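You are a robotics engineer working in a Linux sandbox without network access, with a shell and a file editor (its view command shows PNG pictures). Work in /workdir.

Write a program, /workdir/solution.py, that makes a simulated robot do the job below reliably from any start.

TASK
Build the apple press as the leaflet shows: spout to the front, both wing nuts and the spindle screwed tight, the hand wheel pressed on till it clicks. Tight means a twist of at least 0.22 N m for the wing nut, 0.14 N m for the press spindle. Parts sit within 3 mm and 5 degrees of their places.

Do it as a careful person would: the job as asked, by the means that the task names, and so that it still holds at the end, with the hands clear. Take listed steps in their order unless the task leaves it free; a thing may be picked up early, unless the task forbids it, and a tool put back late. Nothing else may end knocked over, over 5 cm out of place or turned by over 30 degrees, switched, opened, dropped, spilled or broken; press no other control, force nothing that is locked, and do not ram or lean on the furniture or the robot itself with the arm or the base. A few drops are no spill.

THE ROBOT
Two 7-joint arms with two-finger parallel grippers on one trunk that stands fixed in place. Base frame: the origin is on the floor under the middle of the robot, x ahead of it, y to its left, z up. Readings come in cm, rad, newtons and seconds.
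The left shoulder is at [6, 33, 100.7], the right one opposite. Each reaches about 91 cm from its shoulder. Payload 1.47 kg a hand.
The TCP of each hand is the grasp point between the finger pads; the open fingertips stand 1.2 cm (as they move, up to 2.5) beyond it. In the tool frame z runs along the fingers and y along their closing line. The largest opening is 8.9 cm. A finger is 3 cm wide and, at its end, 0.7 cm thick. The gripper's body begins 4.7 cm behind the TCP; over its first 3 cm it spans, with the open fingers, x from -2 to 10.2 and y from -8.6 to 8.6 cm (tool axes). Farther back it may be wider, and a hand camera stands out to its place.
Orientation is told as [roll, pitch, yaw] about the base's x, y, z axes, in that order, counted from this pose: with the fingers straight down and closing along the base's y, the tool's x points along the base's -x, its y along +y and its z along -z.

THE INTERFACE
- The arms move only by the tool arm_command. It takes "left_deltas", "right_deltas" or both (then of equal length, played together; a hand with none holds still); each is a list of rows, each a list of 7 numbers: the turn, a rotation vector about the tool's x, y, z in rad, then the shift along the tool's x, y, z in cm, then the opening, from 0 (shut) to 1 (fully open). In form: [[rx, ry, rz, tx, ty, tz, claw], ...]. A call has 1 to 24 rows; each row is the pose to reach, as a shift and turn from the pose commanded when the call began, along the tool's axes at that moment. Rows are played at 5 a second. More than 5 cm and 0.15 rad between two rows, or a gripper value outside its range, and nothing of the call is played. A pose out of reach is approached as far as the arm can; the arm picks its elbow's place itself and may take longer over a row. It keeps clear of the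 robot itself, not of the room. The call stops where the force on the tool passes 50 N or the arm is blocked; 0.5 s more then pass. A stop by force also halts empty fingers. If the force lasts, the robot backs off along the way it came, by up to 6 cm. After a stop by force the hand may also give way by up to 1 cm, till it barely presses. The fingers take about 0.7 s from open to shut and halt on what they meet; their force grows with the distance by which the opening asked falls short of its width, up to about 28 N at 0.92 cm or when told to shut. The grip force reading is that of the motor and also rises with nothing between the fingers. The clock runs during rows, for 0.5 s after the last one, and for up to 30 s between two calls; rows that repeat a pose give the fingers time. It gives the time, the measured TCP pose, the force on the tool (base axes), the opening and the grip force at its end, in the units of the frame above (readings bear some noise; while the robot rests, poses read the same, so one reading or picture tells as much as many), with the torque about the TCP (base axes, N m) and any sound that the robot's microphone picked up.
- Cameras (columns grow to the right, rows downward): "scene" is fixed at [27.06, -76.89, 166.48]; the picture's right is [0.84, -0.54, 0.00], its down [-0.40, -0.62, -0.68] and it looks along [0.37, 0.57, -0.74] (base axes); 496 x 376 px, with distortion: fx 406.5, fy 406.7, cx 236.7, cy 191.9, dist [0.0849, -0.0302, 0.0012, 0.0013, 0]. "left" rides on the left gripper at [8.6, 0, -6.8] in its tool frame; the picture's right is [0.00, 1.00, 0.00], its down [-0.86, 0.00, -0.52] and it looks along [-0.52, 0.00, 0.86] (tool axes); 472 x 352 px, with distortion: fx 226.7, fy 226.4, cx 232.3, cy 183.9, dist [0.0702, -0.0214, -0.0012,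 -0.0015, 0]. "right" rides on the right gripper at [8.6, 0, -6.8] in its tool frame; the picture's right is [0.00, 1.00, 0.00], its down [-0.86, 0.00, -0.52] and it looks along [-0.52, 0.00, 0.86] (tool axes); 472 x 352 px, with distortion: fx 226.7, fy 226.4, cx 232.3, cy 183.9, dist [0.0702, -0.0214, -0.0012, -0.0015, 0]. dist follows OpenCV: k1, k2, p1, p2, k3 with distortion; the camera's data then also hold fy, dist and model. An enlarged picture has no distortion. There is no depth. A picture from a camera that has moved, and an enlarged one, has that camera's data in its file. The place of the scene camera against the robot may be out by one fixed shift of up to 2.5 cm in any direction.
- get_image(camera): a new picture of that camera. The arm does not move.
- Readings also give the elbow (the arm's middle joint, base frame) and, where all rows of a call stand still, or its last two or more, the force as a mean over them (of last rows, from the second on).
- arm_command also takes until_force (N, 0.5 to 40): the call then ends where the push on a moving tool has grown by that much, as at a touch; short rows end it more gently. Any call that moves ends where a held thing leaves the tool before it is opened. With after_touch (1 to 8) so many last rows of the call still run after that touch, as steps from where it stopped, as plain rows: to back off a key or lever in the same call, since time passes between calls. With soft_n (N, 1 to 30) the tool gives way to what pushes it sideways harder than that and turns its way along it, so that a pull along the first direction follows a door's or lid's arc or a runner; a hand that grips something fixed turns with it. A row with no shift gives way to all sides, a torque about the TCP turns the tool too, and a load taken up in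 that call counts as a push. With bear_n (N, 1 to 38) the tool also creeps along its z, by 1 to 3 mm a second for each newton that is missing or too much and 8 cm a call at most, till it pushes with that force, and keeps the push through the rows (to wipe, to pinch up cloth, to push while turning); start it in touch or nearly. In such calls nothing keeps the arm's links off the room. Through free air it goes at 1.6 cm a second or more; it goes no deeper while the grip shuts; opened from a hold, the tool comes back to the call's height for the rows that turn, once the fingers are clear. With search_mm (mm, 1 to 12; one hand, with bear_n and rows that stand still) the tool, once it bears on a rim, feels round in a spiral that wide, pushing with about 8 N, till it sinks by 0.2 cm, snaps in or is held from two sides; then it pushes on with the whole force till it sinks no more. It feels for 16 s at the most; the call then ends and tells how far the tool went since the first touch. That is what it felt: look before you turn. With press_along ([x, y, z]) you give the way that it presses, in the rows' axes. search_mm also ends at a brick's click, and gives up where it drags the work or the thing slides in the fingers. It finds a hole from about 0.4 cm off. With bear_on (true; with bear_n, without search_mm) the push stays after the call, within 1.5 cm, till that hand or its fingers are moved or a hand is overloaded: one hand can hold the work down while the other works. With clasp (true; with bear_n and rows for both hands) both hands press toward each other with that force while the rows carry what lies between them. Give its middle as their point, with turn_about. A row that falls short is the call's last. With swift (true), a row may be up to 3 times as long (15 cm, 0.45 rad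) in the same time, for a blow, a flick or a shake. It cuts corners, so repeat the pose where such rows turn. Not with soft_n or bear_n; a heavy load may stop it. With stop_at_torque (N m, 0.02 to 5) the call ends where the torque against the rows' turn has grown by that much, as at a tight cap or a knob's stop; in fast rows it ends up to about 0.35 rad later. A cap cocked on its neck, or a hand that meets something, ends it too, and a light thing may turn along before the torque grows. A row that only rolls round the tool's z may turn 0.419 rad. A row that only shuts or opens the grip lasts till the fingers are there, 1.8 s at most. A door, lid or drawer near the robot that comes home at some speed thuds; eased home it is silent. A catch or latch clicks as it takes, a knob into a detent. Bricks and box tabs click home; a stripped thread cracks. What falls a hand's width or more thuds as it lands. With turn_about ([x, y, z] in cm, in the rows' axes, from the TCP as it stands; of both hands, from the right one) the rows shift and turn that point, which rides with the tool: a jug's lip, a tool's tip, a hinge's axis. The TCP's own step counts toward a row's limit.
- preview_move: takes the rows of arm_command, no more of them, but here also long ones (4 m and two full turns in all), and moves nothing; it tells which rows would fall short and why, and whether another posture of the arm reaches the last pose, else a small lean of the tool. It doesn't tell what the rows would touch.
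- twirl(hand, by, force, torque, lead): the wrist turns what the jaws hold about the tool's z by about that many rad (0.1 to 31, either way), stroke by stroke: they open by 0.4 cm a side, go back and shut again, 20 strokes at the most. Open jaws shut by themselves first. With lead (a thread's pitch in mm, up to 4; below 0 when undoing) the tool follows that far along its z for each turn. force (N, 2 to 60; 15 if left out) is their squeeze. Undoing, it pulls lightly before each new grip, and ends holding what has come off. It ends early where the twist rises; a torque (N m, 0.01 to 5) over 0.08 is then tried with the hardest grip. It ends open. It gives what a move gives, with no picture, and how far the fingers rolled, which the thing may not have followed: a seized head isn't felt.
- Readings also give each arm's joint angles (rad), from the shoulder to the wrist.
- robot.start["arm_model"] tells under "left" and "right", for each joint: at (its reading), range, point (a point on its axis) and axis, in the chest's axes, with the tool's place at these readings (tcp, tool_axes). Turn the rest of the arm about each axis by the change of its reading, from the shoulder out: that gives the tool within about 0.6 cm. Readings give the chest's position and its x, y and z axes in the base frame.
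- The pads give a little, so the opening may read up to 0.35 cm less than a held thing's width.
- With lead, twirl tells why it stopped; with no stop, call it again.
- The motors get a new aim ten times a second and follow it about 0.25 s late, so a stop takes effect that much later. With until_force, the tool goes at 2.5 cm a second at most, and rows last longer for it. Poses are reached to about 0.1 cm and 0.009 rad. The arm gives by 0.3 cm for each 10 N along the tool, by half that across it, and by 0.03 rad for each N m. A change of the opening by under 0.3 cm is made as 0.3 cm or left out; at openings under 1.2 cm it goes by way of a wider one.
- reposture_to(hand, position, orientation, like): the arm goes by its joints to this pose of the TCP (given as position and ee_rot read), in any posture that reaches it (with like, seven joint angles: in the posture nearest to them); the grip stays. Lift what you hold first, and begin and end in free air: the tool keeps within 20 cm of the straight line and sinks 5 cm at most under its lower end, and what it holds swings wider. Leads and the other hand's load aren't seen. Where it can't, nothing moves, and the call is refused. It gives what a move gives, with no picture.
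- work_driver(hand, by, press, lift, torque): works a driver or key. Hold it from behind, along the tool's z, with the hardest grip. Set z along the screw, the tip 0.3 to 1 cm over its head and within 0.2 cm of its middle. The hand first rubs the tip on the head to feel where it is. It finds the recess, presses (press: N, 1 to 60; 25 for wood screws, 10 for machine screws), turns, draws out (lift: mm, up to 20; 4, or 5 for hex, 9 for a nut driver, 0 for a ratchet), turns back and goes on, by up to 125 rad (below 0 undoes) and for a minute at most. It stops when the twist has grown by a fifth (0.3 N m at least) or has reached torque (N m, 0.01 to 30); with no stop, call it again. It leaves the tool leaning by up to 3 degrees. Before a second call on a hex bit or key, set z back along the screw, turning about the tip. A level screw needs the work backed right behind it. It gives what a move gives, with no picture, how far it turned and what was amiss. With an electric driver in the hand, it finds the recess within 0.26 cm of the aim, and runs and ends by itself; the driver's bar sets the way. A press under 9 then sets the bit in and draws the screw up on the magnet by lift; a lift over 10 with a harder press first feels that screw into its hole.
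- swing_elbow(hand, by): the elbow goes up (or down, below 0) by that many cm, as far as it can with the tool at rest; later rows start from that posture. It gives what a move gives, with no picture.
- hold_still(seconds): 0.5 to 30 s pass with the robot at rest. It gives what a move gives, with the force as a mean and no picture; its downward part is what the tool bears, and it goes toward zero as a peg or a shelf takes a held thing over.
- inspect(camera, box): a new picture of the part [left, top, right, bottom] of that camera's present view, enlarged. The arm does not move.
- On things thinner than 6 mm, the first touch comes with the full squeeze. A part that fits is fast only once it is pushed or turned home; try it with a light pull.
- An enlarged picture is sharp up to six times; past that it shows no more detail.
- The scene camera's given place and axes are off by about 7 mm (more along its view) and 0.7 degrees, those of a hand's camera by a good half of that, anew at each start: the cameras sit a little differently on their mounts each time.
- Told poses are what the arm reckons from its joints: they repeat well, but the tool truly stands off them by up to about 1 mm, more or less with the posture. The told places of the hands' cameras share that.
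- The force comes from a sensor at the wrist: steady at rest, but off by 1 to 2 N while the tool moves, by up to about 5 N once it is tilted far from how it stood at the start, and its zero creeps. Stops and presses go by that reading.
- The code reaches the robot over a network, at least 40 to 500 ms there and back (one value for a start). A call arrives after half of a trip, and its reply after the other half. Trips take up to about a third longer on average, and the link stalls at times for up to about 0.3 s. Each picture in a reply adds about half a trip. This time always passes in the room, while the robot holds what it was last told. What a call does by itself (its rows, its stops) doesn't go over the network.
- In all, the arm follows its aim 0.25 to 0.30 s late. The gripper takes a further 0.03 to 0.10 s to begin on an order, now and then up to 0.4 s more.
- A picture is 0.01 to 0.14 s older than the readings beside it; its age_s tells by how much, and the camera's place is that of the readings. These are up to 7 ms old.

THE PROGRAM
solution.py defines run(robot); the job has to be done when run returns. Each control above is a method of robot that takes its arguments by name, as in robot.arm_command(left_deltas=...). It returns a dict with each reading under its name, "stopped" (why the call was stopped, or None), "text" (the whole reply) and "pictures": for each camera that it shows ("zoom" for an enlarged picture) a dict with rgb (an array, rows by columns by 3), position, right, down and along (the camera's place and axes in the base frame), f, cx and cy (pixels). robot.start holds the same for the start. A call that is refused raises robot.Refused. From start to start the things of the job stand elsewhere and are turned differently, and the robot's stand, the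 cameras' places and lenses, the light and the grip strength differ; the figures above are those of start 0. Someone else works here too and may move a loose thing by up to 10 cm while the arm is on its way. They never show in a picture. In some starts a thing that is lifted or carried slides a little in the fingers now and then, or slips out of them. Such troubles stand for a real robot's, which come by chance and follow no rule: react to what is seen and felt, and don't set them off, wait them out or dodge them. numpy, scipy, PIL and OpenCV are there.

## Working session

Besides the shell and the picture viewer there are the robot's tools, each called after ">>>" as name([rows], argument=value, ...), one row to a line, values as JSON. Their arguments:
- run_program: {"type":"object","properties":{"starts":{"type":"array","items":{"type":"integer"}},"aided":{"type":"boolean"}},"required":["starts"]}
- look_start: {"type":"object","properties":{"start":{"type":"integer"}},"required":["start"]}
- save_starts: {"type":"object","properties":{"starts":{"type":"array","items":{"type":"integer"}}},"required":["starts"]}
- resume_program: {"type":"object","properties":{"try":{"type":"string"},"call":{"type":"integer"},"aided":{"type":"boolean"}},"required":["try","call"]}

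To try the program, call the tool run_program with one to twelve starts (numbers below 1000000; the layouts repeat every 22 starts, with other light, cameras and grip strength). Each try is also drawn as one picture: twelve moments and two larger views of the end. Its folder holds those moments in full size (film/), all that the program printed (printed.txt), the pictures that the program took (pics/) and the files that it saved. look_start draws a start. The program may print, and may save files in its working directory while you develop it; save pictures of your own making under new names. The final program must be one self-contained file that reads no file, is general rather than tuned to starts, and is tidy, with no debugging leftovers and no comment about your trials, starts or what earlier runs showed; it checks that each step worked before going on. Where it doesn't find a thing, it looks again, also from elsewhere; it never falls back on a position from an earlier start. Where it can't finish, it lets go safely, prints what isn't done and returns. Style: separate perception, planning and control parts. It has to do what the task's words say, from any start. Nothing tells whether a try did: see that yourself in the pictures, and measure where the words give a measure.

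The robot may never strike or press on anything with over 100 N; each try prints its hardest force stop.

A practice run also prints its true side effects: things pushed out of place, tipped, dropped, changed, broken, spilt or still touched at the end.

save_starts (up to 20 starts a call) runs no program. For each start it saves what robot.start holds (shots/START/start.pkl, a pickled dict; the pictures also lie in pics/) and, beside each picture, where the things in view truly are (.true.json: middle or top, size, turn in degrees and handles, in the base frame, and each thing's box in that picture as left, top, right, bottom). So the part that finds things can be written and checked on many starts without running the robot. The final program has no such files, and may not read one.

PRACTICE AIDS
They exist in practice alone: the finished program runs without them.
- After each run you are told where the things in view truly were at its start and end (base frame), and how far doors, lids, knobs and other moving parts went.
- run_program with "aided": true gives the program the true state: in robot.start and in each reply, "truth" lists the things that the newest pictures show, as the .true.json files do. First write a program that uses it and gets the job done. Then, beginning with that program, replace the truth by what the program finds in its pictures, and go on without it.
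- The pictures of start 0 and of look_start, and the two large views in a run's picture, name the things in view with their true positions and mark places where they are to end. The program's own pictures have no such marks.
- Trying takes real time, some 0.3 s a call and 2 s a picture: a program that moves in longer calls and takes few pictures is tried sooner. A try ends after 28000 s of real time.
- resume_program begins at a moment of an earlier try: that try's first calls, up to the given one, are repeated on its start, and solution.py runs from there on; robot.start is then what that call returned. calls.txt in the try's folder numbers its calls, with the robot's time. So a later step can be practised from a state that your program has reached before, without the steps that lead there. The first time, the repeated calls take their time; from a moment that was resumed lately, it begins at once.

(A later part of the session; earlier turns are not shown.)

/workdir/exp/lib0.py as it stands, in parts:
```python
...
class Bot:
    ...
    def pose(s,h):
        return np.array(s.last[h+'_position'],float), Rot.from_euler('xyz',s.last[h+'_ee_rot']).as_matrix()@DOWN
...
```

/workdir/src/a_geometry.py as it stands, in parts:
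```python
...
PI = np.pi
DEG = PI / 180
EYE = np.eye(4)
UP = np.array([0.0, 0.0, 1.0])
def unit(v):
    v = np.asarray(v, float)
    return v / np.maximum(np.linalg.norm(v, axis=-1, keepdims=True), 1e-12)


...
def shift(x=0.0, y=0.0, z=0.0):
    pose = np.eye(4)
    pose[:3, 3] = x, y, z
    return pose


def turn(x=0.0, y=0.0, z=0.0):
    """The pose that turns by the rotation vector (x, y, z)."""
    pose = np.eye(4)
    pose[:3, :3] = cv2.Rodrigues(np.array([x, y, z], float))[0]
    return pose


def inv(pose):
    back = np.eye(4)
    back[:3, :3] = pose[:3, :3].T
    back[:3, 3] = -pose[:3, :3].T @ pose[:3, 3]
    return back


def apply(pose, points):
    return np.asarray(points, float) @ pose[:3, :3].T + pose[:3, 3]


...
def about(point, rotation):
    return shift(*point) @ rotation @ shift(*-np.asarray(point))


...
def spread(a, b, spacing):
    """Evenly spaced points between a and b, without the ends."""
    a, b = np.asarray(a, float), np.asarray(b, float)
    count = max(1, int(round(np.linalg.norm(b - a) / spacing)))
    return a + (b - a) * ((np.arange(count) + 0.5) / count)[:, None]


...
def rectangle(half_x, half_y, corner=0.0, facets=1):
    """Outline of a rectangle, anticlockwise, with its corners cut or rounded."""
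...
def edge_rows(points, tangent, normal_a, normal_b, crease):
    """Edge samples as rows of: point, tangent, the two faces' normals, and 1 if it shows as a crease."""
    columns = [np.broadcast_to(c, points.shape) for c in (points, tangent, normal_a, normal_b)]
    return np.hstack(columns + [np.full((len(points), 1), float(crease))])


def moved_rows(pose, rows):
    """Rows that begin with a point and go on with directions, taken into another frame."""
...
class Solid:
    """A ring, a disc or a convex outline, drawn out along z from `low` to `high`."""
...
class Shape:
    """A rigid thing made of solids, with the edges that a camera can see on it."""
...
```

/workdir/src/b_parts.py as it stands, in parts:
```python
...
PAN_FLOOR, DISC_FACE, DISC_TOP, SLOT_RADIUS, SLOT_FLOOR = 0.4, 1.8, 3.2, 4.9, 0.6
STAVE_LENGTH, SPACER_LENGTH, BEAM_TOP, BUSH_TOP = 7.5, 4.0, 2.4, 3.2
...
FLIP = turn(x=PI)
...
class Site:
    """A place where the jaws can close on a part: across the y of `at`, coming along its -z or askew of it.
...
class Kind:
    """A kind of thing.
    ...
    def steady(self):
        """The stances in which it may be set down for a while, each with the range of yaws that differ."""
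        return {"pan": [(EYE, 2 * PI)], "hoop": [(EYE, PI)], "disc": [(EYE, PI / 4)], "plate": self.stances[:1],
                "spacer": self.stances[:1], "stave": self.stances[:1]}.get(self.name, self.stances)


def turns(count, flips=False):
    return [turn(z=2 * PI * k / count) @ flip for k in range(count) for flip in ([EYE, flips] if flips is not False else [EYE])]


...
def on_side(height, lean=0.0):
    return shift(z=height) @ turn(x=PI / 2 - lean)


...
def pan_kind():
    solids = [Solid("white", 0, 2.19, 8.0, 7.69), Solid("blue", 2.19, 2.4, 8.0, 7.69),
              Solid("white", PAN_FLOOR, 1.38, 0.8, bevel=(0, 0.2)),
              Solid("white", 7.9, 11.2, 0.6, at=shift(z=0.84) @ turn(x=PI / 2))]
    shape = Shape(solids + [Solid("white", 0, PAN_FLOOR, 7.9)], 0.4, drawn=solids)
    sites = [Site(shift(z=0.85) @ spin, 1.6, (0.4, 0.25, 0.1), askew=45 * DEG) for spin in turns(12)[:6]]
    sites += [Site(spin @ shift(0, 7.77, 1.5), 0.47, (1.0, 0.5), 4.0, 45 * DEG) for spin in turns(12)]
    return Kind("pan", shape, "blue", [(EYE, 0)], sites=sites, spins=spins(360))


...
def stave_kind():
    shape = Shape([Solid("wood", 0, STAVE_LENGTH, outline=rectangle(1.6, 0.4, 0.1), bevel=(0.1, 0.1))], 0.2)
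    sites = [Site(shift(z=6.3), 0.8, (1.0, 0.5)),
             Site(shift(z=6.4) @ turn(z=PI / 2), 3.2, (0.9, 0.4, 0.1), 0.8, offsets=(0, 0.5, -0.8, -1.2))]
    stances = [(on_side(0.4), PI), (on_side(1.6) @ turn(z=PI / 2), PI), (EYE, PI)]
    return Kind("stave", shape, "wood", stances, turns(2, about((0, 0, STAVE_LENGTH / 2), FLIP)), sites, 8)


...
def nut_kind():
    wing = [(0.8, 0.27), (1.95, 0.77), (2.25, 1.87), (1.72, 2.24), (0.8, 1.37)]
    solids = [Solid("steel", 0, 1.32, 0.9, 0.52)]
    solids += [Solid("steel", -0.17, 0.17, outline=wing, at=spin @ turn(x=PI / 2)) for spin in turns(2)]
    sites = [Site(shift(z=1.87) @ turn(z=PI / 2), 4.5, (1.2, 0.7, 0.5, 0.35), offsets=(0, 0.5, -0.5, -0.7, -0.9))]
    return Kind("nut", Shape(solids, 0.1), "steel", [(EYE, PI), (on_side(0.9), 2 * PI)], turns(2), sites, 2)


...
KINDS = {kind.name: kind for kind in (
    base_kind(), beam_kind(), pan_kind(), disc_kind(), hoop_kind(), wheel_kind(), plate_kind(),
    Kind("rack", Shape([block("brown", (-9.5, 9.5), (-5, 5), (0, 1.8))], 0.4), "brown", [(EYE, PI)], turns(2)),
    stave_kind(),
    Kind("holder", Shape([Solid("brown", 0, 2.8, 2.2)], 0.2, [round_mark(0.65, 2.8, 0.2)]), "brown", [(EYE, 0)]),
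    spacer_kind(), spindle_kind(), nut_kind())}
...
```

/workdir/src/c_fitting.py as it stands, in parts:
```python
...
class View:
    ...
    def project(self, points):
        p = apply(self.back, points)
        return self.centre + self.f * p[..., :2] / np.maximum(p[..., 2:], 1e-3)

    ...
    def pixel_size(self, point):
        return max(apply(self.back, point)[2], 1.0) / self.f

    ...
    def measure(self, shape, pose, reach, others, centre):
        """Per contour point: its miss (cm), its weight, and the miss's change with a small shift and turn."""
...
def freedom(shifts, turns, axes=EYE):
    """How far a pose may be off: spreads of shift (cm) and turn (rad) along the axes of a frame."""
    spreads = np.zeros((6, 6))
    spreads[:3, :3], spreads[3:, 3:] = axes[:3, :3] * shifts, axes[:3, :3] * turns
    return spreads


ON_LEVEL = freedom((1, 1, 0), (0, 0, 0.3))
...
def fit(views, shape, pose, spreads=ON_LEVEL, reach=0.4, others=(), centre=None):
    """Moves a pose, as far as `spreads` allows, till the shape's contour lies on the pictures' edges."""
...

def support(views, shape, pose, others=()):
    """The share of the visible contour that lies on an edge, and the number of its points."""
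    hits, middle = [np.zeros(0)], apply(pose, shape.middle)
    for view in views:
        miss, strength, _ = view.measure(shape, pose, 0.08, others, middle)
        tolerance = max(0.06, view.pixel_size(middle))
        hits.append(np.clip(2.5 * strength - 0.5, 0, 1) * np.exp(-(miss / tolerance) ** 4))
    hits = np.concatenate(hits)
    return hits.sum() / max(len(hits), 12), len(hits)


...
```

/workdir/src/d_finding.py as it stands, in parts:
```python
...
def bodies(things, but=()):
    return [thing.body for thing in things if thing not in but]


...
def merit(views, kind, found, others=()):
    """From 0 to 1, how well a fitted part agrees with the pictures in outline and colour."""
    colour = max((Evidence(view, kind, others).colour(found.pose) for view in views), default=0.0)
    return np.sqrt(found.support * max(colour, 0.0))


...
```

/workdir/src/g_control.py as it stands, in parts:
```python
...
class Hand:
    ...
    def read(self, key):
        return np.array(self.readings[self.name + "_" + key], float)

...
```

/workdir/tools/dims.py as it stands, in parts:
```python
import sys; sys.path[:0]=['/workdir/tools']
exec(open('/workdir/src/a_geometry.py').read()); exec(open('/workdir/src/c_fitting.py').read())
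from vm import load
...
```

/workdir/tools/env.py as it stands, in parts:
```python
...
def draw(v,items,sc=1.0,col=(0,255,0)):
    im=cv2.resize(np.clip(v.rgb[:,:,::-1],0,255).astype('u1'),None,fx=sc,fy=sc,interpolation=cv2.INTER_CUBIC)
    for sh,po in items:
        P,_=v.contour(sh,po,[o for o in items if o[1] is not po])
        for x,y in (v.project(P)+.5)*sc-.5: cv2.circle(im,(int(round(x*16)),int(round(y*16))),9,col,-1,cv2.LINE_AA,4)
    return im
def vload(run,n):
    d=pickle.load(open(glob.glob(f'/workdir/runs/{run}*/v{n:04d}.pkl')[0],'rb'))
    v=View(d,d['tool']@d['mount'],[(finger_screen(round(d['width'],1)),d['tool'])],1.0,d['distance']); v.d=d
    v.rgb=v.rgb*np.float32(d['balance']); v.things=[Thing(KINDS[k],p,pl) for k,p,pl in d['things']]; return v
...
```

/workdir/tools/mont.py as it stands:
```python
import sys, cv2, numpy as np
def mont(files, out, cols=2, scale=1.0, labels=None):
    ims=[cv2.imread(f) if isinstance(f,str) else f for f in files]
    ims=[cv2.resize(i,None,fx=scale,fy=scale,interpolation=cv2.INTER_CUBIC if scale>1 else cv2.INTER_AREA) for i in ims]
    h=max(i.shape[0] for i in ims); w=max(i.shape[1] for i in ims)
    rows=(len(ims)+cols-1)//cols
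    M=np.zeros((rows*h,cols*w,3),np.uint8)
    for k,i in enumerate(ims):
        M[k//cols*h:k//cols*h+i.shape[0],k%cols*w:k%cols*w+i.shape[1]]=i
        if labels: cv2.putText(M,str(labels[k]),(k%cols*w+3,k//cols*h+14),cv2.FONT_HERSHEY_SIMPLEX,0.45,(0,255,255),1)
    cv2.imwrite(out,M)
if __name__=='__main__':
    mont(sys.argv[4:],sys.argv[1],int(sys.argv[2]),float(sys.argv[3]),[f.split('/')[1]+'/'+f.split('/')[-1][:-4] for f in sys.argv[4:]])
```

View /workdir/v/m.png

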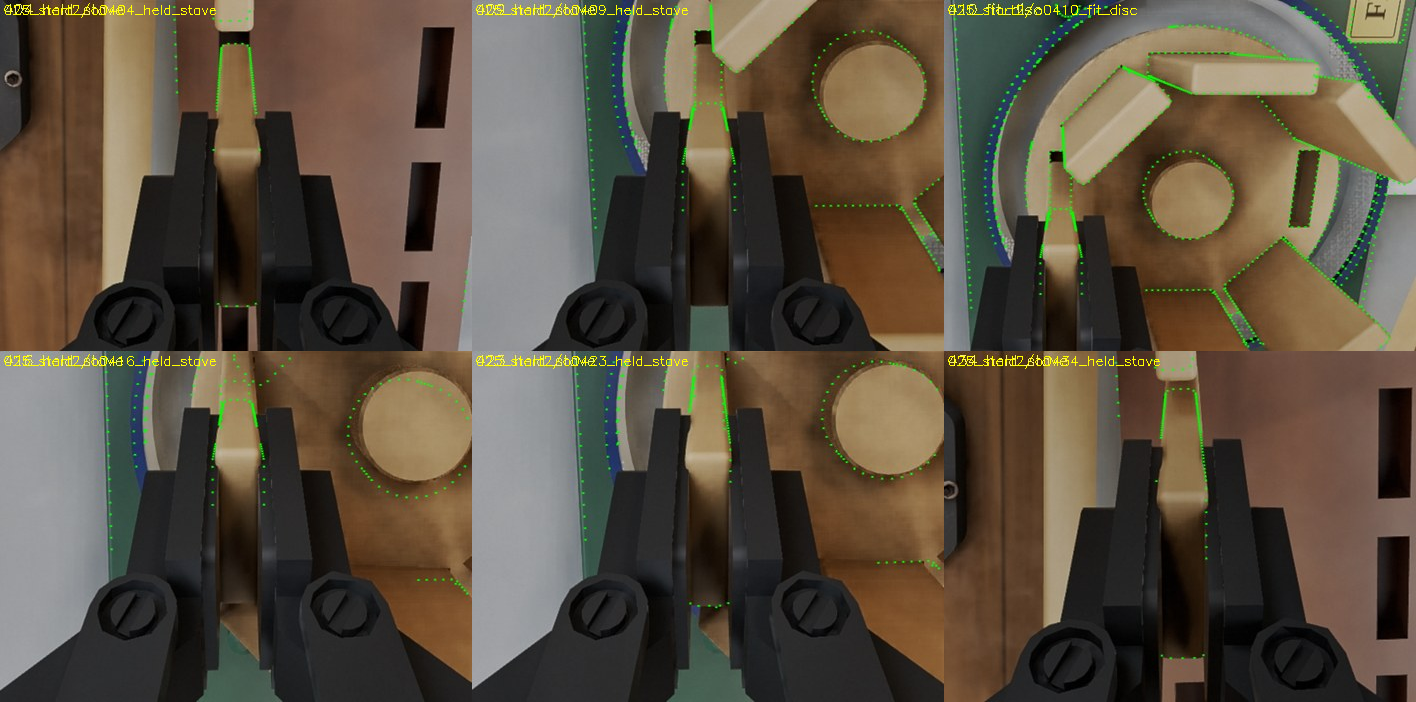

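```bash
cd /workdir && W=200 ./lg 025_start1 505 730 | grep -v "SNAPSHOT\|until_force\|bear_n" | cut -c1-175
```

```text
[506] grasp stave sup 0.91 n67 tool-frame [0.024 0.015 0.002] [-0.09 0.06 0.15] w 0.8 err [0.06 0.01 0.04] yaw -0.3 
[510] grasp stave sup 0.76 n54 tool-frame [-3.144 0.019 -1.16] [-0.07 -19.5 -0.25] w 0.8 err [-1.3 -1.46 0.49] yaw 0.5 
[511] refit disc sup 0.83 n295 [0.005 -0.031 0.005] [-0. 0. 0.06] err [0.07 0.03 0.03] yaw 0.3 
[514] lower stave proud 1.26 [-0.015 0.01 1.264] [0.13 0.17 -0.03] [0.3 -0.6 0.5] [0.06 0.09 0.07] err [-1.33 -1.49 -0.16] yaw 0.3 (true tilt 19)
[515] seek [70.92 -19.65 77.55] y46.4 t0.7[-1.8 -2.8 9.3] [0.01 0.1 0.07]
[517] grasp stave sup 0.88 n70 tool-frame [0.002 0.052 0.001] [-0.05 0.01 -0.56] w 0.8 err [-1.3 -1.53 -0.25] yaw 0.8 (true tilt 19)
[518] refit disc sup 0.56 n207 [0.172 0.174 -0.01] [0. 0. 0.02] err [0.04 0.11 0.02] yaw -3.7 
[521] lower stave proud 1.23 [-0.063 0.063 1.234] [0.11 0.13 0.56] [0.3 -0.4 0.9] [0.08 0.05 0.06] err [-1.31 -1.46 -0.2] yaw 0.9 (true tilt 19)
[522] seek [71.15 -19.74 77.24] y49.4 t0.6[-4.3 -1.9 7.4] [0.08 0.31 0.11]
[524] grasp stave sup 0.88 n68 tool-frame [0.005 -0.018 0.001] [0.02 0.01 0.21] w 0.8 err [-1.29 -1.47 -0.24] yaw 0.2 (true tilt 19)
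[525] refit disc sup 0.43 n234 [0.136 -0.061 -0.005] [0. 0. 0.] err [0.08 0.05 0.01] yaw -13.7 
[528] lower stave proud 0.96 [-0.144 0.076 0.958] [0.53 0.31 0.3] [-1.9 -0.1 1.5] [0.12 0.2 0.09] err [-1.34 -1.44 -0.28] yaw 0.6 (true tilt 19)
[529] seek [71.23 -19.82 77.08] y50.0 t0.3[-5.4 -3.7 9.6] [-0.08 0.3 0.09]
[535] grasp stave sup 0.88 n73 tool-frame [0.178 0.036 -0.474] [-0.03 -7.54 -0.31] w 0.8 err [0.08 -1.27 0.11] yaw 0.6 (true tilt 13)
[536] refit rack sup 0.76 n67 [-0.038 -0.067 0.001] [0. 0. -0.02] 
[539] lower stave proud 1.24 [0.072 0.081 1.236] [0.15 -0.08 -0.55] [0.5 -1.2 0.5] [0.07 0.07 0.05] err [0.14 -1.23 -0.03] yaw 1.1 (true tilt 20)
[540] seek [53.33 19.26 75.07] y96.3 t1.1[0.2 -3.4 9.1] [0.28 0.11 0.06]
[542] grasp stave sup 0.88 n74 tool-frame [0.002 -0.016 0.002] [0.02 0.03 0.26] w 0.8 err [0.14 -1.31 -0.05] yaw 1.2 (true tilt 21)
[543] refit rack sup 0.17 n36 [-0.248 0.632 -0.] [0. 0. 0.] 
[543] TROUBLE Lost('the rack is not where it was') ['put:2213', 'insert:2191', 'aim:2171', 'check_host:2091']
[545] {} -> heard: thud | stopped in row 12 (right hand): the held thing left the tool; the commanded pose is now the measured one
[545] NOT ARRIVED right [53. 19.1 93.95] y94.4 t145.5 [0.098 0.006 0.102] [0.34 0.1 0.46] q0 [0.295 0.812 0.576 1.557 0.19 0.531 -1.154] q [0.279 0.663 0.597 1.491 0.195 0.719
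[550] refit stave sup 0.33 n112 [-0.878 1.036 0.] [-0. 0. -2.66] err [-7.14 -1.06 11.96] yaw 0.5 
[550] sight NOT SEEN stave
[554] refit stave sup 0.73 n112 [-0.77 -0.717 0.] [-0. 0. -2.43] err [-7.14 1.78 11.96] yaw 0.7 
[554] sight NOT SEEN stave
[557] look_near stave False
[560] look_near stave False
[594] study stave True [59.37 19.8 74.58] y92.6 t0.0
[596] refit rack sup 0.67 n146 [-0.391 0.701 0.] [0. 0. -1.11] 
[596] ===== stave 6 cpu 191
[596] routable stave c2.1 right w0.8 t8>8 [59.49 15.55 74.58] y-87.2 t0.0 -> [71.18 -19.88 76.31] y-132.7 t0.0 disc
[603] refit stave sup 0.91 n97 [-0.006 0.908 0.] [-0. -0. -0.] err [0.09 -0.14 0.03] yaw 0.8 
[603] TROUBLE Trouble('the stave stands otherwise than was planned for') ['carry:2226', 'take:2156', 'grip:2149', 'reach_for:2136']
[603] ===== stave 6 cpu 196
[603] routable stave c4.6 right w0.8 t15>15 [59.49 16.46 74.58] y92.8 t0.0 -> [71.18 -19.88 76.31] y47.3 t0.0 disc
[605] refit stave sup 0.92 n97 [-0.025 0.094 0.] [0. 0. 0.04] err [0.06 -0.05 0.03] yaw 0.8 
[610] grasp stave sup 0.81 n75 tool-frame [0.002 -0.017 -0.] [0.03 0. -0.4] w 0.8 err [-0.01 -0.07 -0.04] yaw 0.1 
[614] grasp stave sup 0.61 n60 tool-frame [-0.082 0. -0.011] [0.02 7.58 0.05] w 0.8 err [0.28 0.34 -0.03] yaw 0.3 
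[615] refit disc sup 0.55 n236 [-0.113 0.028 0.011] [0. 0. -0.] err [0.07 0.07 0.03] yaw -10.7 
[618] lower stave proud 1.39 [0.034 0.021 1.39] [-0.14 0.3 0.13] [1. 0. 0.6] [0. 0.12 0.09] err [0.32 0.38 0.07] yaw 0.5 (true tilt 7)
[619] seek [71.62 -19.77 77.67] y50.7 t0.4[0. 2.7 6.2] [0.21 0.04 0.05]
[621] grasp stave sup 0.54 n61 tool-frame [-0.009 0.022 0.] [-0.05 -0.02 0.49] w 0.8 err [0.32 0.4 0.07] yaw 0.1 (true tilt 6)
[622] refit disc sup 0.43 n205 [-0.172 -0.314 0.005] [0. 0. 0.] err [0.1 0.16 0.03] yaw -10.7 
[625] lower stave proud 1.66 [0.031 0.213 1.658] [-0.3 0.11 0.25] [0.8 -0.2 0.1] [0.05 0.06 0.09] err [0.34 0.37 0.04] yaw -0.4 (true tilt 6)
[626] seek [71.55 -19.82 77.64] y52.5 t0.3[0.6 3.4 7.3] [0.26 0.03 0.05]
[628] grasp stave sup 0.55 n63 tool-frame [-0.008 0.007 0.] [-0.02 -0.02 0.14] w 0.8 err [0.39 0.4 -0.] yaw -0.1 (true tilt 6)
[629] refit disc sup 0.51 n198 [0.048 -0.03 0.003] [0. 0. 0.] err [0.04 0.03 0.03] yaw -6.7 
[632] lower stave proud 1.78 [-0.066 0.172 1.777] [-0.28 0.11 0.33] [3.4 1.6 -0.4] [-0.03 0.26 0.21] err [0.39 0.4 -0.04] yaw -0.3 (true tilt 5)
[633] seek [71.42 -20.04 77.57] y48.3 t1.6[3. -1. 7.1] [0.1 -0.11 0.08]
[638] grasp stave sup 0.96 n48 tool-frame [0.856 -0.016 -0.749] [0.05 16.62 -0.24] w 0.8 err [0.05 0.59 0.16] yaw -0.2 (true tilt 5)
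[639] refit rack sup 0.77 n100 [0.002 0.162 0.021] [0. 0. -0.06] 
[642] lower stave proud 0.90 [-0.037 -0.008 0.9] [-0.13 0.48 -0.06] [0.7 -1.4 0.7] [0.1 0.09 0.07] err [-0.01 0.52 0.35] yaw 0.6 (true tilt 21)
[643] seek [59.53 16.7 75.11] y93.1 t0.9[1.1 2. 5.3] [0.45 0.03 0.05]
[645] grasp stave sup 0.90 n47 tool-frame [-0.148 -0.007 0.013] [0.01 -0.77 -0.18] w 0.8 err [-0.01 0.59 0.34] yaw 0.3 (true tilt 23)
[646] refit rack sup 0.66 n100 [-0.083 0.155 0.011] [0. 0. 0.24] 
[649] lower stave proud 0.82 [-0.07 -0.034 0.824] [-0.21 0. 0.46] [0.4 -1.3 0.7] [0.08 0.06 0.06] err [0.03 0.56 0.38] yaw 0.4 (true tilt 22)
[650] seek [59.46 16.99 75.14] y94.9 t0.8[0.2 2.3 6.3] [0.43 0.1 0.05]
[652] grasp stave sup 0.89 n47 tool-frame [-0.12 -0.002 0.009] [0. -0.53 -0.05] w 0.8 err [0.01 0.61 0.34] yaw 0.5 (true tilt 23)
[653] refit rack sup 0.77 n101 [0.09 0.376 0.026] [0. 0. 0.11] 
[656] lower stave proud 0.79 [0. -0.113 0.791] [-0.26 0.37 -0.34] [0.7 -1.4 0.3] [0.1 0.07 0.06] err [0.01 0.57 0.28] yaw 0.7 (true tilt 23)
[657] seek [59.45 17.12 75.11] y94.1 t0.3[1.2 -4. 9.3] [0.06 0.04 0.06]
[658] TROUBLE Trouble('the stave did not go in') ['g:2562', 'fit_part:2372', 'bring:2235', 'carry:2229']
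[673] refit stave sup 0.29 n40 [-0.026 -1.002 0.] [0. 0. 5.85] err [-0.41 3. 2.67] yaw 4.0 (true tilt 90)
[673] sight NOT SEEN stave
[675] refit stave sup 0.28 n40 [-0.027 -1.018 0.] [0. 0. 2.17] err [-0.41 2.99 2.67] yaw 0.3 (true tilt 90)
[675] sight NOT SEEN stave
[679] study stave True [67.63 18.19 75.58] y52.2 t90.0
[679] look_near stave True
[679] ===== stave 6 cpu 215
[679] routable stave c5.6 right w0.8 t30>60 [67.63 18.19 75.58] y-162.4 t90.0 -> [53.34 11.5 74.64] y93.0 t0.0 rack
[684] refit stave sup 0.97 n112 [0.02 0.249 0.] [0. -0. -0.11] err [0.01 0.22 -0.02] yaw -79.5 (true tilt 90)
[689] grasp stave sup 0.88 n60 tool-frame [-0.04 0.042 -0.011] [-0.01 -0.11 -0.42] w 0.8 err [0.03 0.23 0.01] yaw 36.5 (true tilt 90)
[696] grasp stave sup 0.89 n60 tool-frame [-0.01 0.002 -0.096] [0. -0.54 -0.01] w 0.8 err [0.05 0.12 -0.08] yaw -0.1 
[697] refit rack sup 0.32 n72 [-0.468 0.442 0.] [0. 0. 0.05] 
[697] TROUBLE Lost('the rack is not where it was') ['put:2213', 'insert:2191', 'aim:2171', 'check_host:2091']
[709] refit stave sup 0.99 n40 [0.001 -0.003 0.] [0. 0. -0.19] err [-0.03 0.1 0.] yaw -0.2 
[711] refit rack sup 0.65 n144 [-0.388 0.625 0.] [0. 0. 1.55] 
[711] ===== stave 6 cpu 231
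[711] routable stave c3.1 right w0.8 t22>23 [69.34 8.89 73.95] y32.8 t0.5 -> [70.95 -20.19 76.33] y47.3 t0.0 disc
[713] refit stave sup 0.96 n112 [-0.025 0.008 0.] [-0. 0. -0.14] err [-0.05 0.11 0.] yaw -0.3 
[717] grasp stave sup 0.88 n70 tool-frame [-0.002 0.012 0.001] [-0.03 0.01 -0.13] w 0.8 err [0. 0.1 -0.02] yaw 0.8 
[721] grasp stave sup 0.75 n70 tool-frame [0.003 0. 0.] [-0.01 0.01 0.05] w 0.8 err [-0. 0.05 0.16] yaw 0.2 (true tilt 1)
[722] refit disc sup 0.57 n239 [0.012 0.143 -0.009] [0. -0. 0.02] err [0.06 0.07 0.02] yaw -5.7 
[725] lower stave proud 1.34 [0.005 0.03 1.339] [0.01 0.07 -0.23] [-0.2 -0.5 0.6] [0.06 0.05 0.03] err [0.07 0.08 0.11] yaw 0.1 (true tilt 1)
[726] seek [71.02 -20.2 76.43] y47.1 t1.4[0.1 0.5 0.9] [0.09 0.06 0.03]
[730] refit stave sup 0.97 n97 [0.01 -0.01 0.] [0. -0. -0.19] err [0.07 0.04 0.07] yaw 0.1 
[730] fit_part misfit [0.01 -0.01 -0.] [0. -0. -0.19]
[730] ===== stave 7 cpu 237
[730] TROUBLE Trouble('no way to move the stave') ['bring:2235', 'carry:2225', 'g:2562', 'routable:1470']
[730] END SystemExit() ['run:2601', 'go_on:2421', 'attempt:2406', 'work_on:2581']
```

```bash
cd /workdir && W=200 ./lg 025_start1 0 322 | grep -v "SNAPSHOT\|until_force\|bear_n\|grasp\|have stave\|have \(hoop\|plate\|wheel\|spacer\|holder\|nut\)" | cut -c1-150
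```

```text
[90] study spindle True [67.31 -44.37 74.78] y8.9 t0.0
[92] study nut True [57.19 -35.41 73.98] y113.3 t0.0
[94] study nut True [52.1 -36.33 73.98] y99.9 t0.0
[94] have base [70.52 -14.38 73.98] y-85.0 t0.0 err [0.32 0.22 0.03] yaw 0.0 
[94] have beam [55.9 -14.87 73.98] y88.4 t0.0 err [0.2 0.13 -0.02] yaw 0.4 
[94] have pan [81.69 10.45 73.98] y-92.6 t0.0 err [0.3 0.32 -0.02] yaw 0.4 
[94] have disc [81.21 -37.19 73.98] y0.5 t0.0 err [0.31 0.11 -0.02] yaw 0.5 
[94] have rack [56.84 12.64 73.98] y93.8 t0.0 
[94] have spindle [67.31 -44.37 74.78] y8.9 t0.0 
[94] ===== base within reach cpu 64
[94] routable beam c0.2 right w3.4 t0>0 [55.9 -14.87 73.98] y-91.6 t0.0 -> [54. -64. 73.98] y90.0 t0.0 None
[100] refit beam sup 0.82 n262 [-0.137 -0.107 0.] [0. 0. 0.01] err [0.06 0.02 -0.02] yaw 0.4 
[114] lower beam proud 0.01 [-0.02 -0.054 0.012] [0.1 -0.05 -0.11] [0.2 0. -4.4] [-0.04 0.01 -0.01] err [0.08 0.04 -0.01] yaw -0.1 
[117] refit beam sup 0.84 n260 [0.025 -0.115 0.] [0. 0. -0.18] err [0.12 0.08 -0.02] yaw -0.2 
[122] refit base sup 0.74 n454 [-0.279 -0.136 0.] [0. -0. 0.25] err [0.04 0.08 0.03] yaw 0.3 
[130] refit base sup 0.74 n439 [-0.126 -0.064 0.] [0. 0. -1.04] err [0.09 0.06 0.03] yaw -0.2 
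[137] refit base sup 0.74 n304 [0.033 0.024 0.] [-0. 0. -0.13] err [0.12 0.08 0.03] yaw -0.3 
[144] refit base sup 0.71 n306 [-0.088 0.084 0.] [0. 0. 0.47] err [0.06 0.03 0.03] yaw 0.0 
[151] refit base sup 0.63 n524 [-0.078 -0.043 0.] [-0. 0. 0.04] err [-0.01 -0.01 0.03] yaw 0.1 
[159] refit base sup 0.65 n519 [0.038 0.026 0.] [0. 0. 0.06] err [0.06 0.06 0.03] yaw 0.5 
[161] refit base sup 0.66 n522 [0.032 -0.027 0.] [0. -0. -0.01] err [0.09 0.03 0.03] yaw 0.5 
[169] refit base sup 0.66 n521 [-0.026 0.042 0.] [0. 0. -0.07] err [0.06 0.05 0.03] yaw 0.4 
[171] refit base sup 0.65 n521 [-0.001 -0.009 0.] [0. -0. -0.] err [0.06 0.04 0.03] yaw 0.4 
[178] refit base sup 0.61 n520 [-0.019 -0.006 0.] [0. 0. -0.26] err [0.01 0.06 0.03] yaw 0.3 
[180] refit base sup 0.62 n520 [0.052 -0.046 0.] [-0. 0. 0.14] err [0.06 0.01 0.03] yaw 0.5 
[188] refit base sup 0.66 n518 [-0.024 0.001 0.] [0. 0. -0.12] err [0.02 0.03 0.03] yaw 0.4 
[190] refit base sup 0.66 n528 [0.03 0.018 0.] [-0. 0. 0.04] err [0.05 0.04 0.03] yaw 0.5 
[197] refit base sup 0.64 n525 [0.038 -0.01 0.] [0. 0. -0.11] err [0.06 0.05 0.03] yaw 0.5 
[199] refit base sup 0.66 n520 [-0.02 -0.036 0.] [0. -0. -0.14] err [0.04 0.01 0.03] yaw 0.4 
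[207] refit base sup 0.65 n521 [0.007 0.018 0.] [0. 0. 0.01] err [0.03 0.04 0.03] yaw 0.5 
[209] refit base sup 0.65 n522 [0.009 -0.023 0.] [-0. -0. -0.12] err [0.04 0.02 0.03] yaw 0.3 
[217] refit base sup 0.62 n528 [0.04 -0.004 0.] [0. 0. -0.01] err [0.05 0.04 0.03] yaw 0.5 
[220] refit base sup 0.67 n525 [0.031 -0.014 0.] [0. -0. -0.02] err [0.08 0.03 0.03] yaw 0.5 
[228] refit base sup 0.58 n525 [-0.042 0.007 0.] [0. 0. -0.21] err [0.02 0.02 0.03] yaw 0.3 
[230] refit base sup 0.65 n528 [0.043 0.007 0.] [-0. 0. 0.09] err [0.06 0.03 0.03] yaw 0.4 
[237] refit base sup 0.66 n522 [0.021 -0.01 0.] [0. 0. -0.06] err [0.06 0.04 0.03] yaw 0.5 
[239] refit base sup 0.65 n524 [0.018 0.018 0.] [0. -0. -0.01] err [0.07 0.05 0.03] yaw 0.5 
[246] refit base sup 0.64 n521 [-0.021 0.025 0.] [0. 0. -0.25] err [0.03 0.05 0.03] yaw 0.4 
[248] refit base sup 0.63 n526 [0.007 -0.032 0.] [0. -0. -0.01] err [0.04 0.02 0.03] yaw 0.4 
[256] refit base sup 0.64 n521 [0.018 0.016 0.] [0. 0. 0.05] err [0.04 0.04 0.03] yaw 0.5 
[258] refit base sup 0.60 n524 [0.017 -0.007 0.] [0. -0. -0.05] err [0.06 0.03 0.03] yaw 0.4 
[265] refit base sup 0.64 n524 [0.017 -0.003 0.] [0. 0. -0.11] err [0.04 0.05 0.03] yaw 0.5 
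[267] refit base sup 0.68 n526 [0.017 -0.044 0.] [0. -0. -0.02] err [0.06 0.01 0.03] yaw 0.5 
[275] refit base sup 0.67 n521 [-0.026 0.024 0.] [0. 0. -0.09] err [0.03 0.03 0.03] yaw 0.4 
[277] refit base sup 0.66 n533 [0.025 0.003 0.] [0. -0. -0.02] err [0.05 0.03 0.03] yaw 0.4 
[284] refit base sup 0.63 n524 [0.015 0.03 0.] [0. 0. 0.04] err [0.06 0.05 0.03] yaw 0.5 
[286] refit base sup 0.69 n523 [0.011 -0.029 0.] [0. -0. -0.03] err [0.07 0.03 0.03] yaw 0.5 
[294] refit base sup 0.66 n525 [-0.047 0.056 0.] [0. 0. -0.07] err [0.03 0.04 0.03] yaw 0.4 
[296] refit base sup 0.67 n523 [0.027 -0.006 0.] [-0. 0. 0.12] err [0.05 0.04 0.03] yaw 0.5 
[303] refit base sup 0.62 n526 [-0.025 -0.003 0.] [0. 0. -0.2] err [0.01 0.05 0.03] yaw 0.4 
[305] refit base sup 0.65 n521 [0.012 -0.024 0.] [-0. 0. 0.03] err [0.03 0.03 0.03] yaw 0.4 
[312] refit base sup 0.63 n519 [0.019 -0.012 0.] [0. 0. 0.05] err [0.04 0.03 0.03] yaw 0.5 
[314] refit base sup 0.63 n530 [0.004 -0.004 0.] [0. 0. -0.04] err [0.04 0.03 0.03] yaw 0.4 
[321] refit base sup 0.67 n524 [-0.005 0.008 0.] [0. 0. -0.04] err [0.02 0.05 0.03] yaw 0.5 
[321] ===== juice pan cpu 95
[321] routable pan c4.8 left w1.6 t22>22 [81.69 10.45 73.98] y-92.6 t0.0 -> [67.02 -16.65 75.27] y-86.5 t0.0 base
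```

```bash
cd /workdir && ./fl 025_start1 122 130 | cut -c1-170; ./fl 025_start1 151 172 | cut -c1-170;  W=200 ./lg 025_start1 151 172 | grep until
```

```text
[123] t344.7 l n3 [0.002 -0. -0.004 -0.063 0.35 -0.036 0.473] -> [67.57 -1.19 87.51] [-0.007 0.522 2.178] w4.24 F[-0.4 -0.1 0.1] T[0.0 -0.01 0.01] g0.0
[124] t349.1 l n17 [-0. -0. -0.002 0. 0.061 5. 0.473] -> [68.92 -3.28 83.12] [-0.007 0.522 2.187] w4.24 F[-0.4 0.0 -0.1] T[-0.03 -0.03 0.02] g0.0
[125] t350.9 l n3 [0. 0. 0. 0. 0. 0. 0.] -> [68.9 -3.26 83.12] [0.003 0.522 2.194] w1.76 F[-2.6 -0.3 -0.2] T[0.02 -0.07 0.08] g28.5
[126] t355.2 l n17 [0. 0. 0. 0.119 4.998 0.069 0. ] -> [66.19 -4.23 83.05] [-0.012 0.515 2.217] w1.8 F[7.7 17.7 0.0] T[0.01 0.08 0.13] g28.0
[127] t358.2 l n10 [0.027 -0.009 -0.026 -0.965 -2.257 -0.319 0. ] -> [66.19 -4.24 83.05] [-0.01 0.513 2.217] w1.8 F[-2.5 -0.6 2.1] T[-0.03 -0.03 0.01] g28.3
[128] t360.1 l n3 [0. 0. 0. 0. 0. 0. 0.473] -> [66.2 -4.2 82.92] [-0.01 0.513 2.217] w4.16 F[-0.3 0.0 0.0] T[-0.02 -0.01 0.0] g0.1
[129] t362.9 l n10 [0. 0. 0. -0.042 -0.146 -4.998 0.473] -> [64.84 -2.16 87.26] [-0.01 0.513 2.217] w4.16 F[-0.4 0.1 -0.1] T[-0.04 -0.04 0.01] g0.1
[152] t428.5 l n3 [0. -0. -0.001 0.001 0.09 -0.065 0.473] -> [64.31 -3.86 87.52] [0.002 0.526 2.41] w4.16 F[-0.2 0.2 0.0] T[-0.04 -0.01 0.0] g0.0
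[153] t432.8 l n17 [0. 0. 0. -0. 0.021 5. 0.473] -> [66.16 -5.53 83.19] [0.002 0.526 2.41] w4.16 F[-0.3 0.0 -0.2] T[-0.03 -0.02 0.01] g0.0
[154] t434.7 l n3 [0. 0. 0. 0. 0. 0. 0.] -> [66.11 -5.57 83.19] [0.002 0.524 2.41] w1.8 F[-1.3 -0.7 0.0] T[-0.16 0.11 -0.14] g27.9
[155] t436.8 l n6 [0. 0. 0. -0.228 1.231 -0.132 0. ] -> [65.96 -5.55 83.2] [-0.007 0.532 2.419] w1.8 F[10.1 1.9 -0.1] T[-0.21 -0.11 0.01] g28.0
[156] t439.0 l n6 [0.012 0.008 -0.008 0.093 -1.177 0.119 0. ] -> [65.97 -5.55 83.2] [-0.007 0.53 2.419] w1.8 F[-2.4 -1.0 1.8] T[-0.05 0.01 0.11] g27.6
[157] t440.7 l n3 [0. 0. 0. 0. 0. 0. 0.473] -> [66.01 -5.48 83.14] [-0.007 0.53 2.419] w4.16 F[-0.3 0.1 -0.2] T[-0.04 -0.02 0.0] g0.1
[158] t443.6 l n10 [0. 0. 0. 0.042 -0.059 -4.999 0.473] -> [64.13 -3.81 87.45] [-0.007 0.53 2.419] w4.16 F[-0.2 0.1 -0.2] T[-0.04 -0.01 0.01] g0.0
[160] t446.7 l n4 [-0.008 -0.008 0.002 0.031 -0.014 -0.047 0.473] -> [64.17 -3.82 87.5] [0.001 0.522 2.423] w4.16 F[-0.2 0.2 -0.4] T[-0.05 -0.03 -0.01] g0.1
[162] t449.0 l n3 [-0. -0. 0. 0.038 -0.002 0.022 0.473] -> [64.17 -3.81 87.5] [0.001 0.522 2.423] w4.16 F[-0.2 0.2 -0.2] T[-0.06 -0.02 -0.01] g0.0
[163] t453.4 l n17 [0. 0. 0. -0. 0.001 5. 0.473] -> [66.09 -5.5 83.19] [0.001 0.522 2.423] w4.16 F[-0.3 0.0 0.0] T[-0.02 0.0 0.02] g0.1
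[164] t455.3 l n3 [0. 0. 0. 0. 0. 0. 0.] -> [66.02 -5.58 83.21] [0.003 0.522 2.423] w1.8 F[-2.4 -1.2 0.0] T[-0.05 -0.05 -0.15] g27.9
[165] t457.4 l n6 [0. 0. 0. -0.1 1.124 -0.058 0. ] -> [66.0 -5.58 83.21] [-0.004 0.525 2.428] w1.8 F[8.7 2.8 -0.2] T[-0.07 -0.09 -0.08] g27.7
[166] t459.5 l n6 [0.01 0.001 -0.01 0.08 -1.093 0.1 0. ] -> [66.0 -5.58 83.21] [-0.002 0.525 2.428] w1.8 F[-2.3 -0.5 2.2] T[-0.06 0.06 -0.17] g27.9
[167] t461.2 l n3 [0. 0. 0. 0. 0. 0. 0.473] -> [66.06 -5.48 83.14] [-0.002 0.525 2.428] w4.16 F[-0.3 0.1 -0.1] T[-0.05 -0.02 0.01] g0.1
[168] t464.1 l n10 [0. 0. 0. 0.007 -0.048 -5. 0.473] -> [64.16 -3.82 87.47] [-0.002 0.525 2.428] w4.16 F[-0.2 -0.1 -0.2] T[-0.02 -0.01 0.01] g0.0
[170] t467.2 l n4 [-0.01 -0.001 0.01 -0.009 -0.008 -0.059 0.473] -> [64.12 -3.82 87.56] [-0.003 0.516 2.419] w4.16 F[-0.4 0.0 -0.2] T[-0.03 -0.05 0.01] g0.0
[172] t472.5 l n17 [-0. 0.002 0. 0.013 0.007 5.003 0.473] -> [66.02 -5.48 83.21] [-0.002 0.525 2.419] w4.16 F[-0.6 0.1 0.0] T[-0.03 -0.05 0.03] g0.1
```

```bash
cd /workdir && cp -r src src_bak025 && python3 - <<'P'
import re
def sub(path, old, new, count=1):
    s=open(path).read()
    assert s.count(old)>=1, (path, old)
    open(path,'w').write(s.replace(old,new,count))
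b='src/b_parts.py'
sub(b,'''              Solid("white", PAN_FLOOR, 1.38, 0.8, bevel=(0, 0.2)),''','''              Solid("white", PAN_FLOOR, 1.1, 0.8, bevel=(0, 0.2)),''')
sub(b,'''    sites = [Site(shift(z=0.85) @ spin, 1.6, (0.4, 0.25, 0.1), askew=45 * DEG) for spin in turns(12)[:6]]
    sites += [Site(spin @ shift(0, 7.77, 1.5), 0.47, (1.0, 0.5), 4.0, 45 * DEG) for spin in turns(12)]
''','''    sites = [Site(spin @ shift(0, 7.77, 1.5), 0.47, (0.85, 0.6, 0.35), askew=40 * DEG) for spin in turns(24)]
''')
sub(b,'''    shape = Shape([Solid("wood", 0, STAVE_LENGTH, outline=rectangle(1.6, 0.4, 0.1), bevel=(0.1, 0.1))], 0.2)
''','''    twins = turns(2, about((0, 0, STAVE_LENGTH / 2), FLIP))
    end = edge_rows(spread((1.57, -0.3, 0.03), (1.57, 0.3, 0.03), 0.15), (0, 1, 0), (1, 0, 0), -UP, True)
    shape = Shape([Solid("wood", 0, STAVE_LENGTH, outline=rectangle(1.6, 0.4, 0.1), bevel=(0.1, 0.1))], 0.2,
                  [moved_rows(twin, end) for twin in twins])
''')
sub(b,'''stances, turns(2, about((0, 0, STAVE_LENGTH / 2), FLIP)), sites, 8)''','''stances, twins, sites, 8)''')
sub(b,'''    sites = [Site(shift(z=1.87) @ turn(z=PI / 2), 4.5, (1.2, 0.7, 0.5, 0.35), offsets=(0, 0.5, -0.5, -0.7, -0.9))]
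    return Kind("nut", Shape(solids, 0.1), "steel", [(EYE, PI), (on_side(0.9), 2 * PI)], turns(2), sites, 2)''',
'''    sites = [Site(shift(z=1.87) @ turn(z=PI / 2), 4.5, (1.2, 0.7, 0.5, 0.35), 0.3, offsets=(0, 0.5, -0.5, -0.7, -0.9)),
             Site(shift(z=1.08) @ turn(x=PI / 2), 2.15, (0.3,), askew=0)]
    stances = [(EYE, PI)] + [(on_side(0.9) @ turn(z=roll * DEG), 2 * PI) for roll in (0, -19, 19)]
    return Kind("nut", Shape(solids, 0.1), "steel", stances, turns(2), sites, 2)''')
sub(b,'''"spacer": self.stances[:1], "stave": self.stances[:1]}''','''"spacer": self.stances[:1], "stave": self.stances[:1], "nut": self.stances[:2]}''')
P
cat > /tmp/nutroll.py <<'P'
exec(open('/workdir/tools/env.py').read())
K=KINDS['nut']; ims=[]
for n in (116,130,524,538,561,573):
    v=vload('025_start0',n)
    t=min((t for t in v.things if t.kind is K),key=lambda t:np.linalg.norm(v.project(t.middle)-v.size/2))
    f=fit([v],K.shape,t.pose,ON_LEVEL,0.4)
    best=None
    for roll in (-19,0,19):
        g=fit([v],K.shape,f.pose@turn(z=roll*DEG),ON_LEVEL,0.5)
        h=fit([v],K.shape,g.pose,freedom((1,1,0.0),(0.2,0.2,0.3)),0.2)
        print(n,roll,'%.2f %.2f'%(g.support,h.support),'merit %.2f'%merit([v],K,g),'axis z %.3f roll %.1f'%(h.pose[2,2],np.degrees(np.arcsin(h.pose[2,0]))))
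        if best is None or g.support>best.support: best=g
    ims.append(draw(v,[(K.shape,best.pose)]))
mont(ims,'/workdir/v/m.png',3,0.7)
P
python3 /tmp/nutroll.py
```

```text
116 -19 0.60 0.60 merit 0.57 axis z -0.004 roll -18.3
116 0 0.85 0.85 merit 0.78 axis z -0.000 roll -0.1
116 19 0.54 0.59 merit 0.53 axis z 0.006 roll 14.7
130 -19 0.87 0.87 merit 0.74 axis z 0.003 roll -17.4
130 0 0.57 0.65 merit 0.59 axis z 0.007 roll -4.9
130 19 0.39 0.39 merit 0.47 axis z 0.004 roll 17.7
524 -19 0.87 0.87 merit 0.74 axis z 0.004 roll -17.3
524 0 0.57 0.64 merit 0.58 axis z 0.007 roll -4.7
524 19 0.38 0.39 merit 0.46 axis z 0.014 roll 16.9
538 -19 0.85 0.88 merit 0.71 axis z -0.015 roll -17.2
538 0 0.49 0.52 merit 0.52 axis z -0.005 roll -1.8
538 19 0.43 0.44 merit 0.48 axis z -0.005 roll 20.8
561 -19 0.86 0.87 merit 0.75 axis z -0.006 roll 18.1
561 0 0.56 0.64 merit 0.62 axis z -0.003 roll 5.4
561 19 0.39 0.41 merit 0.48 axis z 0.025 roll -16.4
573 -19 0.77 0.82 merit 0.73 axis z -0.006 roll 17.1
573 0 0.59 0.64 merit 0.59 axis z 0.008 roll 3.3
573 19 0.40 0.42 merit 0.48 axis z 0.054 roll -19.3
```

```bash
cd /workdir && python3 - <<'P'
def sub(path, old, new, count=1):
    s=open(path).read()
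    assert s.count(old)>=1, (path, old)
    open(path,'w').write(s.replace(old,new,count))
sub('src/b_parts.py','(0, -19, 19)','(0, -17.5, 17.5)')
sub('src/c_fitting.py','''def support(views, shape, pose, others=()):
    """The share of the visible contour that lies on an edge, and the number of its points."""
    hits, middle = [np.zeros(0)], apply(pose, shape.middle)
    for view in views:
        miss, strength, _ = view.measure(shape, pose, 0.08, others, middle)
        tolerance = max(0.06, view.pixel_size(middle))
        hits.append(np.clip(2.5 * strength - 0.5, 0, 1) * np.exp(-(miss / tolerance) ** 4))
    hits = np.concatenate(hits)
    return hits.sum() / max(len(hits), 12), len(hits)
''','''def support(views, shape, pose, others=(), fixed=(0, 0, 0)):
    """The share of the visible contour that lies on an edge, and the number of its points.

    Points that tell only of the direction `fixed` do not count.
    """
    hits, count, middle = 0.0, 0.0, apply(pose, shape.middle)
    for view in views:
        miss, strength, change = view.measure(shape, pose, 0.08, others, middle)
        tolerance, weights = max(0.06, view.pixel_size(middle)), 1 - (unit(change[:, :3]) @ fixed) ** 2
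        hits += (weights * np.clip(2.5 * strength - 0.5, 0, 1) * np.exp(-(miss / tolerance) ** 4)).sum()
        count += weights.sum()
    return hits / max(count, 8), count
''')
P
cat > /tmp/held.py <<'P'
exec(open('/workdir/tools/env.py').read())
import re,collections
res=collections.defaultdict(list)
for s in range(4):
    run='025_start%d'%s; bad=False
    for l in open('/workdir/runs/%s/log.txt'%run):
        m=re.match(r'\[(\d+)\] grasp (\w+)',l)
        if l.split()[1]=='routable': bad=False
        if not m or bad: continue
        n,k=int(m[1]),m[2]; v=vload(run,n); tool=v.d['tool']
        t=min((t for t in v.things if t.kind.name==k),key=lambda t:np.linalg.norm(t.middle-tool[:3,3]))
        oth=bodies(v.things,[t]); sh=t.kind.shape
        centre=apply(inv(t.pose),tool[:3,3]+tool[:3,2])
        def firm(p):
            f=fit([v],sh,p,freedom((0.1,0.03,0.015),(0.006,0.01,0.03),tool),0.2,oth,centre)
            return (f.support,)+support([v],sh,f.pose,oth,tool[:3,1])
        row=list(firm(t.pose))
        c=apply(t.pose,centre)
        for p in (shift(z=0.25)@t.pose,shift(z=0.6)@t.pose,about(c,turn(*4*DEG*tool[:3,1]))@t.pose,about(c,turn(*-4*DEG*tool[:3,1]))@t.pose): row.append(firm(p)[1])
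        res[k].append([s,n]+row)
        nums=[float(x) for x in re.findall(r'-?\d+\.\d*',l.split('tool-frame')[1])[:6]]
        if abs(nums[4])>3: bad=True
for k,r in res.items():
    r=np.array(r); print(k,len(r),'min',r[:,2:5].min(0),'median',np.median(r[:,2:],0),'max slid',r[:,5:].max(0))
r=np.array(res['stave']); print(r[np.argsort(r[:,3])[:10]])
P
python3 /tmp/held.py
```

```text
beam 12 min [ 0.667  0.592 47.734] median [ 0.727  0.648 48.948  0.058  0.11   0.319  0.426] max slid [0.225 0.263 0.431 0.451]
nut 6 min [  0.835   0.841 167.718] median [  0.903   0.927 174.655   0.46    0.139   0.71    0.764] max slid [0.833 0.238 0.841 0.836]
pan 10 min [  0.749   0.786 206.359] median [  0.817   0.832 216.395   0.672   0.469   0.695   0.609] max slid [0.728 0.491 0.746 0.676]
disc 9 min [  0.761   0.75  168.024] median [  0.927   0.921 178.782   0.525   0.348   0.455   0.546] max slid [0.648 0.365 0.626 0.614]
stave 64 min [0.42  0.067 5.754] median [ 0.86   0.768 20.758  0.213  0.096  0.455  0.381] max slid [0.916 0.519 0.93  0.753]
hoop 6 min [  0.078   0.074 101.058] median [  0.861   0.825 114.2     0.409   0.082   0.423   0.464] max slid [0.534 0.266 0.468 0.854]
plate 4 min [  0.841   0.849 114.397] median [  0.862   0.895 116.257   0.469   0.331   0.43    0.53 ] max slid [0.533 0.438 0.452 0.71 ]
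spacer 8 min [ 0.89   0.901 71.242] median [ 0.948  0.957 75.187  0.14   0.188  0.429  0.561] max slid [0.852 0.264 0.55  0.678]
spindle 2 min [ 0.704  0.708 68.994] median [ 0.742  0.709 68.998  0.126  0.09   0.482  0.575] max slid [0.144 0.102 0.487 0.578]
wheel 3 min [  0.642   0.625 184.725] median [  0.646   0.629 186.006   0.411   0.342   0.515   0.429] max slid [0.433 0.358 0.527 0.443]
[[  1.    614.      0.42    0.067  20.488   0.326   0.05    0.311   0.089]
 [  2.    384.      0.72    0.097   5.754   0.115   0.026   0.441   0.753]
 [  1.    428.      0.492   0.21   20.999   0.087   0.135   0.045   0.168]
 [  1.    610.      0.735   0.262  21.125   0.492   0.441   0.312   0.247]
 [  1.    717.      0.809   0.471  21.063   0.807   0.242   0.181   0.069]
 [  3.    342.      0.738   0.496  18.216   0.213   0.167   0.594   0.338]
 [  1.    409.      0.708   0.501  21.04    0.247   0.111   0.536   0.273]
 [  3.    323.      0.788   0.505  20.184   0.094   0.047   0.304   0.278]
 [  1.    689.      0.798   0.561  22.217   0.411   0.115   0.458   0.426]
 [  1.    469.      0.655   0.582  20.152   0.132   0.016   0.297   0.349]]
```

```bash
cd /workdir && cat > /tmp/show.py <<'P'
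exec(open('/workdir/tools/env.py').read())
ims=[]
for a in sys.argv[2:]:
    run,n,k=a.split(':'); v=vload(run,int(n)); tool=v.d['tool']
    t=min((t for t in v.things if t.kind.name==k),key=lambda t:np.linalg.norm(t.middle-tool[:3,3]))
    ims.append(draw(v,[t.body]))
mont(ims,'/workdir/v/m.png',int(sys.argv[1]),1.0,sys.argv[2:])
P
grep "grasp hoop" runs/025_start*/log.txt | cut -c1-150; python3 /tmp/show.py 3 025_start1:614:stave 025_start2:384:stave 025_start1:428:stave 025_start1:610:stave 025_start1:717:stave 025_start3:342:stave
```

```text
runs/025_start0/log.txt:[423] grasp hoop sup 0.91 n186 tool-frame [ 0.027  0.019 -0.011] [-0.01  0.08  0.15] w 1.59 err [-0.03  0.11  0.04] yaw -0.2 (
runs/025_start0/log.txt:[427] grasp hoop sup 0.87 n185 tool-frame [-0.002 -0.008 -0.   ] [-0.01 -0.   -0.07] w 1.59 err [ 0.04  0.07 -0.01] yaw 0.1 (t
runs/025_start3/log.txt:[428] grasp hoop sup 0.85 n209 tool-frame [ 0.198 -0.005  0.093] [ 0.13 -0.18 -0.62] w 1.36 err [ 0.05 -0.02  0.05] yaw -1.1 (
runs/025_start3/log.txt:[432] grasp hoop sup 0.85 n206 tool-frame [-0.008 -0.008  0.002] [ 0.02 -0.02 -0.02] w 1.36 err [0.05 0.02 0.01] yaw -1.6 (tru
runs/025_start3/log.txt:[446] grasp hoop sup 0.91 n185 tool-frame [ 0.003 -0.06  -0.05 ] [ 0.01  0.36 -0.44] w 1.6 err [ 0.05 -0.05  0.07] yaw 0.0 (tr
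runs/025_start3/log.txt:[451] grasp hoop sup 0.91 n185 tool-frame [-0.053  0.031  0.605] [-0.   -5.3   0.23] w 1.6 err [0.02 0.04 0.05] yaw -0.2 (true
```

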